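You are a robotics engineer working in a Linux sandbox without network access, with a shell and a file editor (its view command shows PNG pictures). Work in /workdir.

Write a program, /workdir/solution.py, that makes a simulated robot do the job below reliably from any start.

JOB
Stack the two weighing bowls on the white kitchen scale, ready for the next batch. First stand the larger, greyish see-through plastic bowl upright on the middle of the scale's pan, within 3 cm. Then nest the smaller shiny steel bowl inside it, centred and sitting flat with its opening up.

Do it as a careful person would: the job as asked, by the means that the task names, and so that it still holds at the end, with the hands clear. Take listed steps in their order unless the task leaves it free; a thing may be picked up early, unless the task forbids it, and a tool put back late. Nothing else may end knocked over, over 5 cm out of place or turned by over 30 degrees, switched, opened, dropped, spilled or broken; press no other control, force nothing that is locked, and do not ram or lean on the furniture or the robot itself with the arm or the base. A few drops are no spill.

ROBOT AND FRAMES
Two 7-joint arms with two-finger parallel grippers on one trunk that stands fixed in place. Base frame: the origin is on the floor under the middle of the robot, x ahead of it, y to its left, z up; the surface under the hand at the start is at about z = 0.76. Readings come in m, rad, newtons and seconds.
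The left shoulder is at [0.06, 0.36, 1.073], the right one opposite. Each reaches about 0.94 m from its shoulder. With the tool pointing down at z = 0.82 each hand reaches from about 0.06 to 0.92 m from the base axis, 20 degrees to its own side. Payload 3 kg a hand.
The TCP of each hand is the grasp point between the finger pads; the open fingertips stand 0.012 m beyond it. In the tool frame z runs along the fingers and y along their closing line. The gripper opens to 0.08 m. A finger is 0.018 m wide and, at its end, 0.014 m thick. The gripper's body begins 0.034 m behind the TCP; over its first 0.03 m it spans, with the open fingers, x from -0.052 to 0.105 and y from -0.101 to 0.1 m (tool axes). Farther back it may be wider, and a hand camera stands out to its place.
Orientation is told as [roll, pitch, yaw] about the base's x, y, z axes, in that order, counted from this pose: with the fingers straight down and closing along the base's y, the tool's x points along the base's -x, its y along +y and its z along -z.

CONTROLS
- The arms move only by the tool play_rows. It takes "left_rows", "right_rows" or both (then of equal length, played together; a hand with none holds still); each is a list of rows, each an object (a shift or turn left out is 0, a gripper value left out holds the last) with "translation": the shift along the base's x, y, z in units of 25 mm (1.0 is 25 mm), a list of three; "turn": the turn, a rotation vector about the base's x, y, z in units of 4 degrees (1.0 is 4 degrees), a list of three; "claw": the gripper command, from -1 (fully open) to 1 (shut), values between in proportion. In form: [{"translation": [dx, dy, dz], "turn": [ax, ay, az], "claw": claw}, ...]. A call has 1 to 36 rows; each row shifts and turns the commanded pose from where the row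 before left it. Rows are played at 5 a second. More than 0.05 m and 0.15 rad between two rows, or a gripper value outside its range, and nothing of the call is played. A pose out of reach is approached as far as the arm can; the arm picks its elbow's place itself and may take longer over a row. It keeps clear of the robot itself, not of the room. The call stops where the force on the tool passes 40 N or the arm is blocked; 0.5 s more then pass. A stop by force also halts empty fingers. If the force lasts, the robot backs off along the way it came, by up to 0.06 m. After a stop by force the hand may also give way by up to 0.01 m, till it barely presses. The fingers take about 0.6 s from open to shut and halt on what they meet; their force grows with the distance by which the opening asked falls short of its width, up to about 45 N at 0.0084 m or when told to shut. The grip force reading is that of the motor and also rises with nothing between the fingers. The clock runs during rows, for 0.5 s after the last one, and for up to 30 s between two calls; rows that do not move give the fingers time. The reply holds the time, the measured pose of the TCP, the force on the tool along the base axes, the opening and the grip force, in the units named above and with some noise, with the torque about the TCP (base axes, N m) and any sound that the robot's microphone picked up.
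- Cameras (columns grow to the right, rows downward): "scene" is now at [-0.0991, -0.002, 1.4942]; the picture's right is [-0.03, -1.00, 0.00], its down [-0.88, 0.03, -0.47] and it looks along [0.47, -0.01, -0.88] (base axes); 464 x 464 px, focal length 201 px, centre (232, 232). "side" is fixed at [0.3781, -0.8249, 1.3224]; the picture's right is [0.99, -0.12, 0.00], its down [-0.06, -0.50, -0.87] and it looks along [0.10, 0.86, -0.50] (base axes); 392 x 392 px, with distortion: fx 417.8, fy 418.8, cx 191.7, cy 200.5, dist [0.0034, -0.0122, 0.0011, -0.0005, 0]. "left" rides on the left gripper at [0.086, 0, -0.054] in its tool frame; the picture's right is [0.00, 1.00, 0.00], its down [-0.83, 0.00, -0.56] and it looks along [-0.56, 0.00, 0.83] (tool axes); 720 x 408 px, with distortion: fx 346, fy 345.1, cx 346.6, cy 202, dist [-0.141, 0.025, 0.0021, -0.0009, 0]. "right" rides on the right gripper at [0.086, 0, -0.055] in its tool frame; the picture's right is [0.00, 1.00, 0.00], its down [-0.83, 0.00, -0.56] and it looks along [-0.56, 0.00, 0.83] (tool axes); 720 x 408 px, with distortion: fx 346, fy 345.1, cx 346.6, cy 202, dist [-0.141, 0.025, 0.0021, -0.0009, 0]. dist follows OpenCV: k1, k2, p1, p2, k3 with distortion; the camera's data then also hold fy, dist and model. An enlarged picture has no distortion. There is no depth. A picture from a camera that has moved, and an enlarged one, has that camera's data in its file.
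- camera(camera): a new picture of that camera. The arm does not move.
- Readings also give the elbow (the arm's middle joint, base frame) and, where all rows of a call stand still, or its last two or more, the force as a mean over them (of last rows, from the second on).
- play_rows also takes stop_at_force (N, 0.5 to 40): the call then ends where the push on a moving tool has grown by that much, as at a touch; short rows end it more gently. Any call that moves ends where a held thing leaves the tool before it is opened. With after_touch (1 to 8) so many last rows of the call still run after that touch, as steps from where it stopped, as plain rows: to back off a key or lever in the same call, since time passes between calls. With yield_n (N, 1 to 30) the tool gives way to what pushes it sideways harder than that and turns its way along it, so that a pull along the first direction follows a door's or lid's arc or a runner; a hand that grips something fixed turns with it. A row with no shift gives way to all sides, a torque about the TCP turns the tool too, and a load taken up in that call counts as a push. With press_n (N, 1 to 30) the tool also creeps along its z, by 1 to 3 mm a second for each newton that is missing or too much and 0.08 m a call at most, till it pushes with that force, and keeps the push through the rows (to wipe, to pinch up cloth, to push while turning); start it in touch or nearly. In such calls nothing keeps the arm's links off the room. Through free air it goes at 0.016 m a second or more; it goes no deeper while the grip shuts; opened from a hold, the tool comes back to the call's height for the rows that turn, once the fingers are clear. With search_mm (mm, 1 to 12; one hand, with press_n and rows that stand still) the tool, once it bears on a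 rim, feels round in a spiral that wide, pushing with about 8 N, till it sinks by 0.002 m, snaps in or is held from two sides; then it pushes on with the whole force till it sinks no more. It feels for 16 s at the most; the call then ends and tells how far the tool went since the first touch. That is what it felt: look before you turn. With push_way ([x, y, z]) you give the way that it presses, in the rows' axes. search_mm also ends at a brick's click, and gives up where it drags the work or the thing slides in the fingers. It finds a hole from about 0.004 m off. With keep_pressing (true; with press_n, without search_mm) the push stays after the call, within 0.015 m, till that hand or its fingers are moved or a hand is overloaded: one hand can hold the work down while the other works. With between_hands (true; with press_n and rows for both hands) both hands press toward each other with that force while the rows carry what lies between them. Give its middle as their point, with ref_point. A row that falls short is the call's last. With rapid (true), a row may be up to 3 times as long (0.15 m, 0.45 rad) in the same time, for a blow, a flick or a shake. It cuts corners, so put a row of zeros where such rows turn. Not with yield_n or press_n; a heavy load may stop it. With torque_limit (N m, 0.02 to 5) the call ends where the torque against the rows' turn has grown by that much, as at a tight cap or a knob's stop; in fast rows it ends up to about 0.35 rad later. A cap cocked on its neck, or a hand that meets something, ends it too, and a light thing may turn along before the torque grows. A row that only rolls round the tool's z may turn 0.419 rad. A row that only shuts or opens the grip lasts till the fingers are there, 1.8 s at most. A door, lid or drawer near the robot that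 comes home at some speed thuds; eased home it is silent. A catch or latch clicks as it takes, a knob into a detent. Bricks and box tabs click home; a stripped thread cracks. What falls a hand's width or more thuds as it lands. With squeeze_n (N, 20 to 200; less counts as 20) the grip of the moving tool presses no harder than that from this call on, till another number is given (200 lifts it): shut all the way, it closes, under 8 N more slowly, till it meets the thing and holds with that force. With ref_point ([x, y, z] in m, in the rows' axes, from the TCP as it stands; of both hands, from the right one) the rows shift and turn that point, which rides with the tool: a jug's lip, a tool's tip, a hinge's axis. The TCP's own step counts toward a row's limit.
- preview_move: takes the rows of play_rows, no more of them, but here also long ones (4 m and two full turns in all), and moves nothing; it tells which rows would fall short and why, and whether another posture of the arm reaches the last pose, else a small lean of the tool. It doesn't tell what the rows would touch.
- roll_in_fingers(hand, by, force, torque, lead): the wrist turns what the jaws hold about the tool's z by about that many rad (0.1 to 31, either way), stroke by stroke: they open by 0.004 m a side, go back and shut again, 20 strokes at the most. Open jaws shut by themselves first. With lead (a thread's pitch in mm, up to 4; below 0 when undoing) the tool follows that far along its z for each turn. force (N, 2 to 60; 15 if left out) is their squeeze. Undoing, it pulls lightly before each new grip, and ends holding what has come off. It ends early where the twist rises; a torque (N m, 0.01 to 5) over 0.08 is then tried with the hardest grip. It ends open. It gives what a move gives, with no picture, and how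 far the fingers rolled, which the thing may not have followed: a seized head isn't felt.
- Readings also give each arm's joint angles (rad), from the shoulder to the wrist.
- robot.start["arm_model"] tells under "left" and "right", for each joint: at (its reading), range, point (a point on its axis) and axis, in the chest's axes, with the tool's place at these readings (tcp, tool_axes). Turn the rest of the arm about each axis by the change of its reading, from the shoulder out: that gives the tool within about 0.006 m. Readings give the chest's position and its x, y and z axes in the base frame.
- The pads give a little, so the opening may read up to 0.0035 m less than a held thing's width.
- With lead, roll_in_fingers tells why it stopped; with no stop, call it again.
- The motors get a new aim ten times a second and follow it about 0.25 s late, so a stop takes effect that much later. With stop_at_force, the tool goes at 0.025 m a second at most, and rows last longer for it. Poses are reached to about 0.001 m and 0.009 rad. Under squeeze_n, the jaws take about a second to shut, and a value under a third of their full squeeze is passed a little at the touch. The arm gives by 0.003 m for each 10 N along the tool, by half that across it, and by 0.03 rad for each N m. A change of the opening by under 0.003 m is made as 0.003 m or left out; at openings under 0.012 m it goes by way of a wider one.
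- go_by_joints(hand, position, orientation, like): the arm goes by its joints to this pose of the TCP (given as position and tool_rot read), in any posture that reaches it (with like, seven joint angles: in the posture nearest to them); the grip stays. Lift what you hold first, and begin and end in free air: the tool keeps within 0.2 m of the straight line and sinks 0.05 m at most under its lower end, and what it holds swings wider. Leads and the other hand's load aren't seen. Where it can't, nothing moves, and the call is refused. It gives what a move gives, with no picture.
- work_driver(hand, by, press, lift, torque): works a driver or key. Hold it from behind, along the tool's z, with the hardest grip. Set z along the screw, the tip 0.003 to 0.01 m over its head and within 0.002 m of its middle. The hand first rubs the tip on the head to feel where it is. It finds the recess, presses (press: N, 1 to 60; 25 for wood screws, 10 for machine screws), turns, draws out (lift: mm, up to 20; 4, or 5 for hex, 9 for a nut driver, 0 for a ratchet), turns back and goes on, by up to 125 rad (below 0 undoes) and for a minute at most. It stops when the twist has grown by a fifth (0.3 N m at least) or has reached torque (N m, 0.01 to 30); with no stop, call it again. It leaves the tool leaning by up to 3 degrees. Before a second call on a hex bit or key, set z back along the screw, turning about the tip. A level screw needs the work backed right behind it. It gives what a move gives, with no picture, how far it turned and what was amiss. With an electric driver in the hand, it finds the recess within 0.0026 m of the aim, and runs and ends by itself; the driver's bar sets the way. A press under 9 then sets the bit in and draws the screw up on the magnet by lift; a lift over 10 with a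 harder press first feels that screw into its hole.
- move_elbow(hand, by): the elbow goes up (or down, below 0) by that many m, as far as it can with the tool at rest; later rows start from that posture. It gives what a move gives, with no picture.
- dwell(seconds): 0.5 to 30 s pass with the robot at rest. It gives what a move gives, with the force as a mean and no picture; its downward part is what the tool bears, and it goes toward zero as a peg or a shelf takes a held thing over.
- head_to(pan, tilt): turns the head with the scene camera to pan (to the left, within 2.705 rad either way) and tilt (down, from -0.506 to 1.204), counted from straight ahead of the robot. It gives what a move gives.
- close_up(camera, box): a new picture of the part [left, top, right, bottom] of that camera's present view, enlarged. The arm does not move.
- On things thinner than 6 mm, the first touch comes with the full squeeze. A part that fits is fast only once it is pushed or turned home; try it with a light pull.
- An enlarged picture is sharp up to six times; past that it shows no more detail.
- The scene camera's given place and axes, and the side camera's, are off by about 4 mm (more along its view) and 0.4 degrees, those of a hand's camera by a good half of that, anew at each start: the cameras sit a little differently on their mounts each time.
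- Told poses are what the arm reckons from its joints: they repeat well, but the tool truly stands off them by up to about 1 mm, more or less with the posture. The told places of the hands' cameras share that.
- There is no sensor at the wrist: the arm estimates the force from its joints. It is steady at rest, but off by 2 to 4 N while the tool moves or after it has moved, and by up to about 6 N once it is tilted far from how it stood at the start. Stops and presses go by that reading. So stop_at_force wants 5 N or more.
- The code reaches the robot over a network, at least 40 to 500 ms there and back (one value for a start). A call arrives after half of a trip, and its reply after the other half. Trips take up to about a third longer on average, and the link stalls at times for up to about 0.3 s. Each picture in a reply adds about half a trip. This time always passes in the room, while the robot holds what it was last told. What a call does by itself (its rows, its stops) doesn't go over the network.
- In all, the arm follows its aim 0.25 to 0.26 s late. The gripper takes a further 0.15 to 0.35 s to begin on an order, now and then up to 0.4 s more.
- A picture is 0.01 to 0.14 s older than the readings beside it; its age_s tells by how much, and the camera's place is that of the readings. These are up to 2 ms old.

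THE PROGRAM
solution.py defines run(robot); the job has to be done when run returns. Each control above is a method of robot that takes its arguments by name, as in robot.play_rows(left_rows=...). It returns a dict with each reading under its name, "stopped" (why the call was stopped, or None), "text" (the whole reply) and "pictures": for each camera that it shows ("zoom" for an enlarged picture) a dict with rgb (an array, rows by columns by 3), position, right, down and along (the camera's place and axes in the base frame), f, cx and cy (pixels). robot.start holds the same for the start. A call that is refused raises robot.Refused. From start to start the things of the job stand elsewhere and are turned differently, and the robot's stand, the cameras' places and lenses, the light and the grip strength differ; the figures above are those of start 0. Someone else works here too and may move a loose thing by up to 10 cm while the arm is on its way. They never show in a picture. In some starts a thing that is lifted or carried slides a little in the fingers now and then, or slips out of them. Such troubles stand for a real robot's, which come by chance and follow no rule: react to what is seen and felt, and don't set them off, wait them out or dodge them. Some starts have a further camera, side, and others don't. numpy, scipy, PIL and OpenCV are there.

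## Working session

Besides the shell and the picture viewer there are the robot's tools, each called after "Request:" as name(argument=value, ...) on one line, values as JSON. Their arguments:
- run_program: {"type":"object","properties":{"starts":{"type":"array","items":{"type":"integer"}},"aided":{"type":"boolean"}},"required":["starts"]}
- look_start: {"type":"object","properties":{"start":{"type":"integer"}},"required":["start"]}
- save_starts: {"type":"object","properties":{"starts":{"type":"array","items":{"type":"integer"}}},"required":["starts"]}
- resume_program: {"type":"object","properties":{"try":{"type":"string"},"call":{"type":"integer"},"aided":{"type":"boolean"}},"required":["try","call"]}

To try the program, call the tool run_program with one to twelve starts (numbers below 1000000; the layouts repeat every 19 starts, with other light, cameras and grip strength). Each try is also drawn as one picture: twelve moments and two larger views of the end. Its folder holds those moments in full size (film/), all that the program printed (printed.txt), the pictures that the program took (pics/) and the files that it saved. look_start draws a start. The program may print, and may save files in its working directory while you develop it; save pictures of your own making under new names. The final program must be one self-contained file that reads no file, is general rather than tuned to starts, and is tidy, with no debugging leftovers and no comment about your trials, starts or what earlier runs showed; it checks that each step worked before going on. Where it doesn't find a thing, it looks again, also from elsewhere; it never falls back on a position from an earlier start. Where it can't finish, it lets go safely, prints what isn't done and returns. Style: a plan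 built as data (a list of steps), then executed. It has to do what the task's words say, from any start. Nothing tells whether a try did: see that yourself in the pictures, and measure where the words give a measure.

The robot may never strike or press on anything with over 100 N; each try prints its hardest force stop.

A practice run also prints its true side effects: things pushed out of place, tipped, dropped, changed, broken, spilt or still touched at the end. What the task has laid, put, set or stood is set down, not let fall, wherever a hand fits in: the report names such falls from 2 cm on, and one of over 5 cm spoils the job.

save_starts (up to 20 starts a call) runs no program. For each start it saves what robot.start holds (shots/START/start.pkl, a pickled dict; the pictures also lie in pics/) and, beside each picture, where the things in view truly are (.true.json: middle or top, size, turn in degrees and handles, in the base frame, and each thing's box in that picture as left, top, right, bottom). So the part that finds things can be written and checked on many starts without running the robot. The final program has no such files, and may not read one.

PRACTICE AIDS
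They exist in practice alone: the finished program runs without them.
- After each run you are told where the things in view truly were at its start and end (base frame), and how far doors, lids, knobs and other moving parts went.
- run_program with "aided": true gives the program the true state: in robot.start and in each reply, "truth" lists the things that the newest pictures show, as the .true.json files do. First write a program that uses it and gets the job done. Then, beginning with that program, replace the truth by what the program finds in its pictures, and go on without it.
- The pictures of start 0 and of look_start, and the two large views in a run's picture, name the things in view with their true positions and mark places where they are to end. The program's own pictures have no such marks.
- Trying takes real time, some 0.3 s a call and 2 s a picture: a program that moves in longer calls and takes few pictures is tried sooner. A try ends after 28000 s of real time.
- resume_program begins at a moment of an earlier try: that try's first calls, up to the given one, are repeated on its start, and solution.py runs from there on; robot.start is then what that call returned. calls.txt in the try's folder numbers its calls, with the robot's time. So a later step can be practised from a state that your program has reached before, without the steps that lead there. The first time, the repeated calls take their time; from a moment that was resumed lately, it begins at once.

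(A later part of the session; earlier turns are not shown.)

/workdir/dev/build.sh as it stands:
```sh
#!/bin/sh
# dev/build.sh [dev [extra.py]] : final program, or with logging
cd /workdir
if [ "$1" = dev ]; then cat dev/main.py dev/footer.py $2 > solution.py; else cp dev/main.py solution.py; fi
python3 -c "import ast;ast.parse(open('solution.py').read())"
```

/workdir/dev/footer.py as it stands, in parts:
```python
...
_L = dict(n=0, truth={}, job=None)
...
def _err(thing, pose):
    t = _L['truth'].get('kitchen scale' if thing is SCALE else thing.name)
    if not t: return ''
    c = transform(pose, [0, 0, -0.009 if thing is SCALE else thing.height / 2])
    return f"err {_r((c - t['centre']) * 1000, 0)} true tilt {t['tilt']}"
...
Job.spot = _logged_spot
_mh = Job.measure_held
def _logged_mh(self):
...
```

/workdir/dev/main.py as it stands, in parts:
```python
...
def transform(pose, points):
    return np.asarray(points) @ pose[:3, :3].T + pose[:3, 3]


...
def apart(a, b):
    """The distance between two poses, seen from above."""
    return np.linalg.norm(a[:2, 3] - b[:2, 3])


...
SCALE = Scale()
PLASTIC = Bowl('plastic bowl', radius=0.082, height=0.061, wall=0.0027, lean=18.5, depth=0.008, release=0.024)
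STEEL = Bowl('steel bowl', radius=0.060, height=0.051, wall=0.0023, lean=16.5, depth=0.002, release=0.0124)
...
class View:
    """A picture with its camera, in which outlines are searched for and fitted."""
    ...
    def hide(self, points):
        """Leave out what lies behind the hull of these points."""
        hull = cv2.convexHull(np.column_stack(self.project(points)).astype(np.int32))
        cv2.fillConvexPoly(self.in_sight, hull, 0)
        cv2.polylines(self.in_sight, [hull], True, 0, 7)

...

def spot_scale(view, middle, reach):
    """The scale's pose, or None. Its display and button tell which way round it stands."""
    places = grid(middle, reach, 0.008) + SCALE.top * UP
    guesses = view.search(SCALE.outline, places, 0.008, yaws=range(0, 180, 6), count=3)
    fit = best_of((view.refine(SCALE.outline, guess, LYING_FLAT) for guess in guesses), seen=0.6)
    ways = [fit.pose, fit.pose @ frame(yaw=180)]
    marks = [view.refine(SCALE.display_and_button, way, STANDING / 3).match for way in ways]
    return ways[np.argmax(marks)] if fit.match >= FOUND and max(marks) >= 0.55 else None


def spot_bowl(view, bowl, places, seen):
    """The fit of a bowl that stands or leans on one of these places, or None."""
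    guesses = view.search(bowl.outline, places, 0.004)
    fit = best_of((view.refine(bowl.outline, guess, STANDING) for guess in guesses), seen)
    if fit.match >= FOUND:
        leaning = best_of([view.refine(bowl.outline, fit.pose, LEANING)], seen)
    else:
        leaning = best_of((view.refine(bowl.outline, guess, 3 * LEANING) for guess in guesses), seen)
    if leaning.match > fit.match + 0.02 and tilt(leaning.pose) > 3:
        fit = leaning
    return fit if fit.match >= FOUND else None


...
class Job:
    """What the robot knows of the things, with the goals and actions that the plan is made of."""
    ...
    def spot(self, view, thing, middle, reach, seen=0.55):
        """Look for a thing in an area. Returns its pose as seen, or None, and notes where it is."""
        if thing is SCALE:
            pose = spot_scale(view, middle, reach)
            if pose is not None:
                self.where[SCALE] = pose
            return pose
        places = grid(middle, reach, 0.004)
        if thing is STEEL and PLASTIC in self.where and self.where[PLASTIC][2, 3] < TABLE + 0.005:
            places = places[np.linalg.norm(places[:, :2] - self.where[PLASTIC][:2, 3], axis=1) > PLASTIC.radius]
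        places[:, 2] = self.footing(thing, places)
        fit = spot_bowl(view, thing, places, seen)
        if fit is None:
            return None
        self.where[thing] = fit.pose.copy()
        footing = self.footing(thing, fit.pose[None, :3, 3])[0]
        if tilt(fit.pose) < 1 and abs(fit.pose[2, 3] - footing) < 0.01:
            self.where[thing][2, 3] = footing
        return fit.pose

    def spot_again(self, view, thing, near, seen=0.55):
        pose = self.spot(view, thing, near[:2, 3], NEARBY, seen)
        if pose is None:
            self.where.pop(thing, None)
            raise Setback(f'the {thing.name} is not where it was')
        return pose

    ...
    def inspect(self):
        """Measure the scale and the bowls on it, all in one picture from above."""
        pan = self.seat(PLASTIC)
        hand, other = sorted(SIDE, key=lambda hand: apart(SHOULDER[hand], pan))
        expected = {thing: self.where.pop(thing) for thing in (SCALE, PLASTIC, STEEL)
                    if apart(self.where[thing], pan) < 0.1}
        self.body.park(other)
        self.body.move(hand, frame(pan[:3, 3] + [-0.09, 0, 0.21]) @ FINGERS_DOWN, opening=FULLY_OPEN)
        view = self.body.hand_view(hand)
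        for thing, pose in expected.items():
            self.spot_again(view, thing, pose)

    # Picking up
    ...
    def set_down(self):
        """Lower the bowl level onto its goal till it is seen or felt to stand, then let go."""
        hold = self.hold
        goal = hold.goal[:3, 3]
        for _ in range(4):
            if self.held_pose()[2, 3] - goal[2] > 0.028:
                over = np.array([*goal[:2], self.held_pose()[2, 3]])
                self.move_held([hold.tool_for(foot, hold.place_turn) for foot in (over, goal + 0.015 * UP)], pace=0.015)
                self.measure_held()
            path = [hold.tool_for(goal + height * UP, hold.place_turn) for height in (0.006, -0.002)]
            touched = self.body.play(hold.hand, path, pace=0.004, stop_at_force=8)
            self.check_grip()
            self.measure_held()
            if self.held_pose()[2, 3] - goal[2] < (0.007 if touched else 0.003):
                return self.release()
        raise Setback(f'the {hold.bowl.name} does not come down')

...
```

View /workdir/runs/007_start4/film.png

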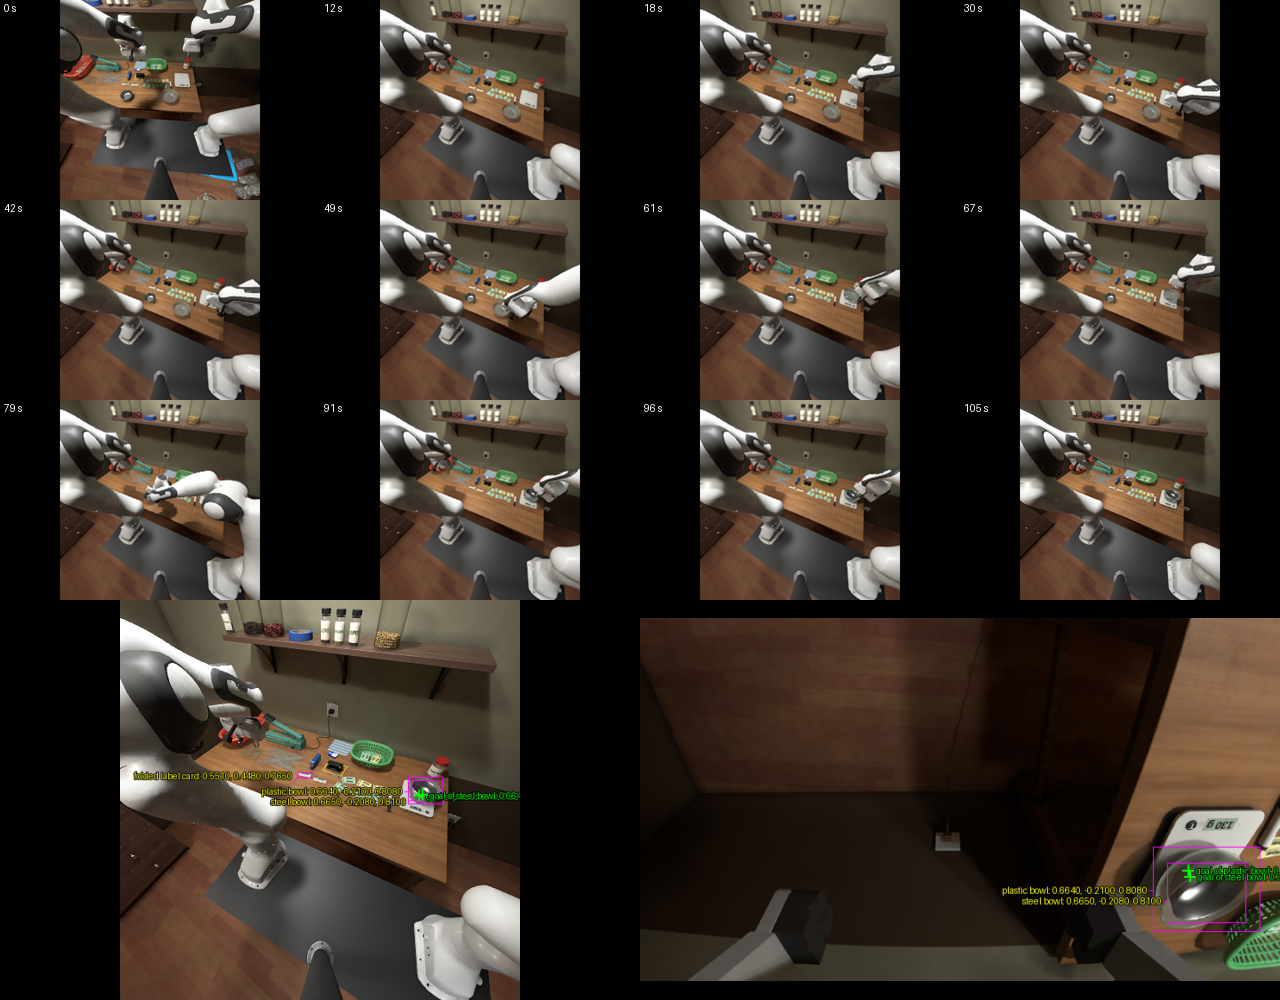

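```bash
cd /workdir && python3 - <<'E'
s=open('dev/main.py').read()
def rep(a,b):
    global s
    assert s.count(a)==1,(s.count(a),a); s=s.replace(a,b)
rep('''        expected = {thing: self.where.pop(thing) for thing in (SCALE, PLASTIC, STEEL)
                    if apart(self.where[thing], pan) < 0.1}
''','''        expected = {bowl: self.where.pop(bowl) for bowl in (PLASTIC, STEEL) if apart(self.where[bowl], pan) < 0.1}
''')
rep('''        for thing, pose in expected.items():
            self.spot_again(view, thing, pose)
''','''        for bowl, pose in expected.items():
            self.spot_again(view, bowl, pose)
        for bowl in expected:
            view.hide(transform(self.where[bowl], bowl.body))
        self.spot_again(view, SCALE, self.where[SCALE], seen=0.4)
''')
rep("def spot_scale(view, middle, reach):","def spot_scale(view, middle, reach, seen):")
rep("for guess in guesses), seen=0.6)","for guess in guesses), seen)")
rep("pose = spot_scale(view, middle, reach)","pose = spot_scale(view, middle, reach, seen)")
rep("for height in (0.006, -0.002)]","for height in (0.006, -0.001)]")
open('dev/main.py','w').write(s)
s=open('dev/footer.py').read()
s=s.replace("_mh = Job.measure_held","""_refine = View.refine
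def _logged_refine(self, outline, guess, spread, pivot=None):
    f = _refine(self, outline, guess, spread, pivot)
    if outline is SCALE.display_and_button: _L.setdefault('m', []).append('mark%.2f' % f.match)
    if outline is SCALE.outline and _sys._getframe(1).f_code.co_name == 'carry': print('    scale-over %.2f seen %.2f' % (f.match, f.seen), _err(SCALE, f.pose))
    return f
View.refine = _logged_refine
_mh = Job.measure_held""")
open('dev/footer.py','w').write(s)
E
dev/build.sh dev
cat > dev/sum.py <<'E'
import sys,re,glob
for d in sorted(sum((glob.glob(a) for a in sys.argv[1:]),[])):
    t=open(d+'/printed.txt').read()
    holds=re.findall(r"hold \('(\w)\w+', (-?\d+), (-?\d+)",t)
    rims=[float(x) for x in re.findall(r"rim \[[^,]+, [^,]+, ([^\]]+)\]",t)]
    print(d[5:],' '.join('%s%s/%s'%h for h in holds),'| maxrim',max(rims) if rims else None,'|',*re.findall(r'RESULT.*',t))
    for l in t.splitlines():
        if re.match(r'Setback|Not done|   STOP|Traceback|\w*Error',l) or (l.startswith('Done') and 'RESULT' not in t): print('     ',l[:170])
E
```

```text
(no output)
```

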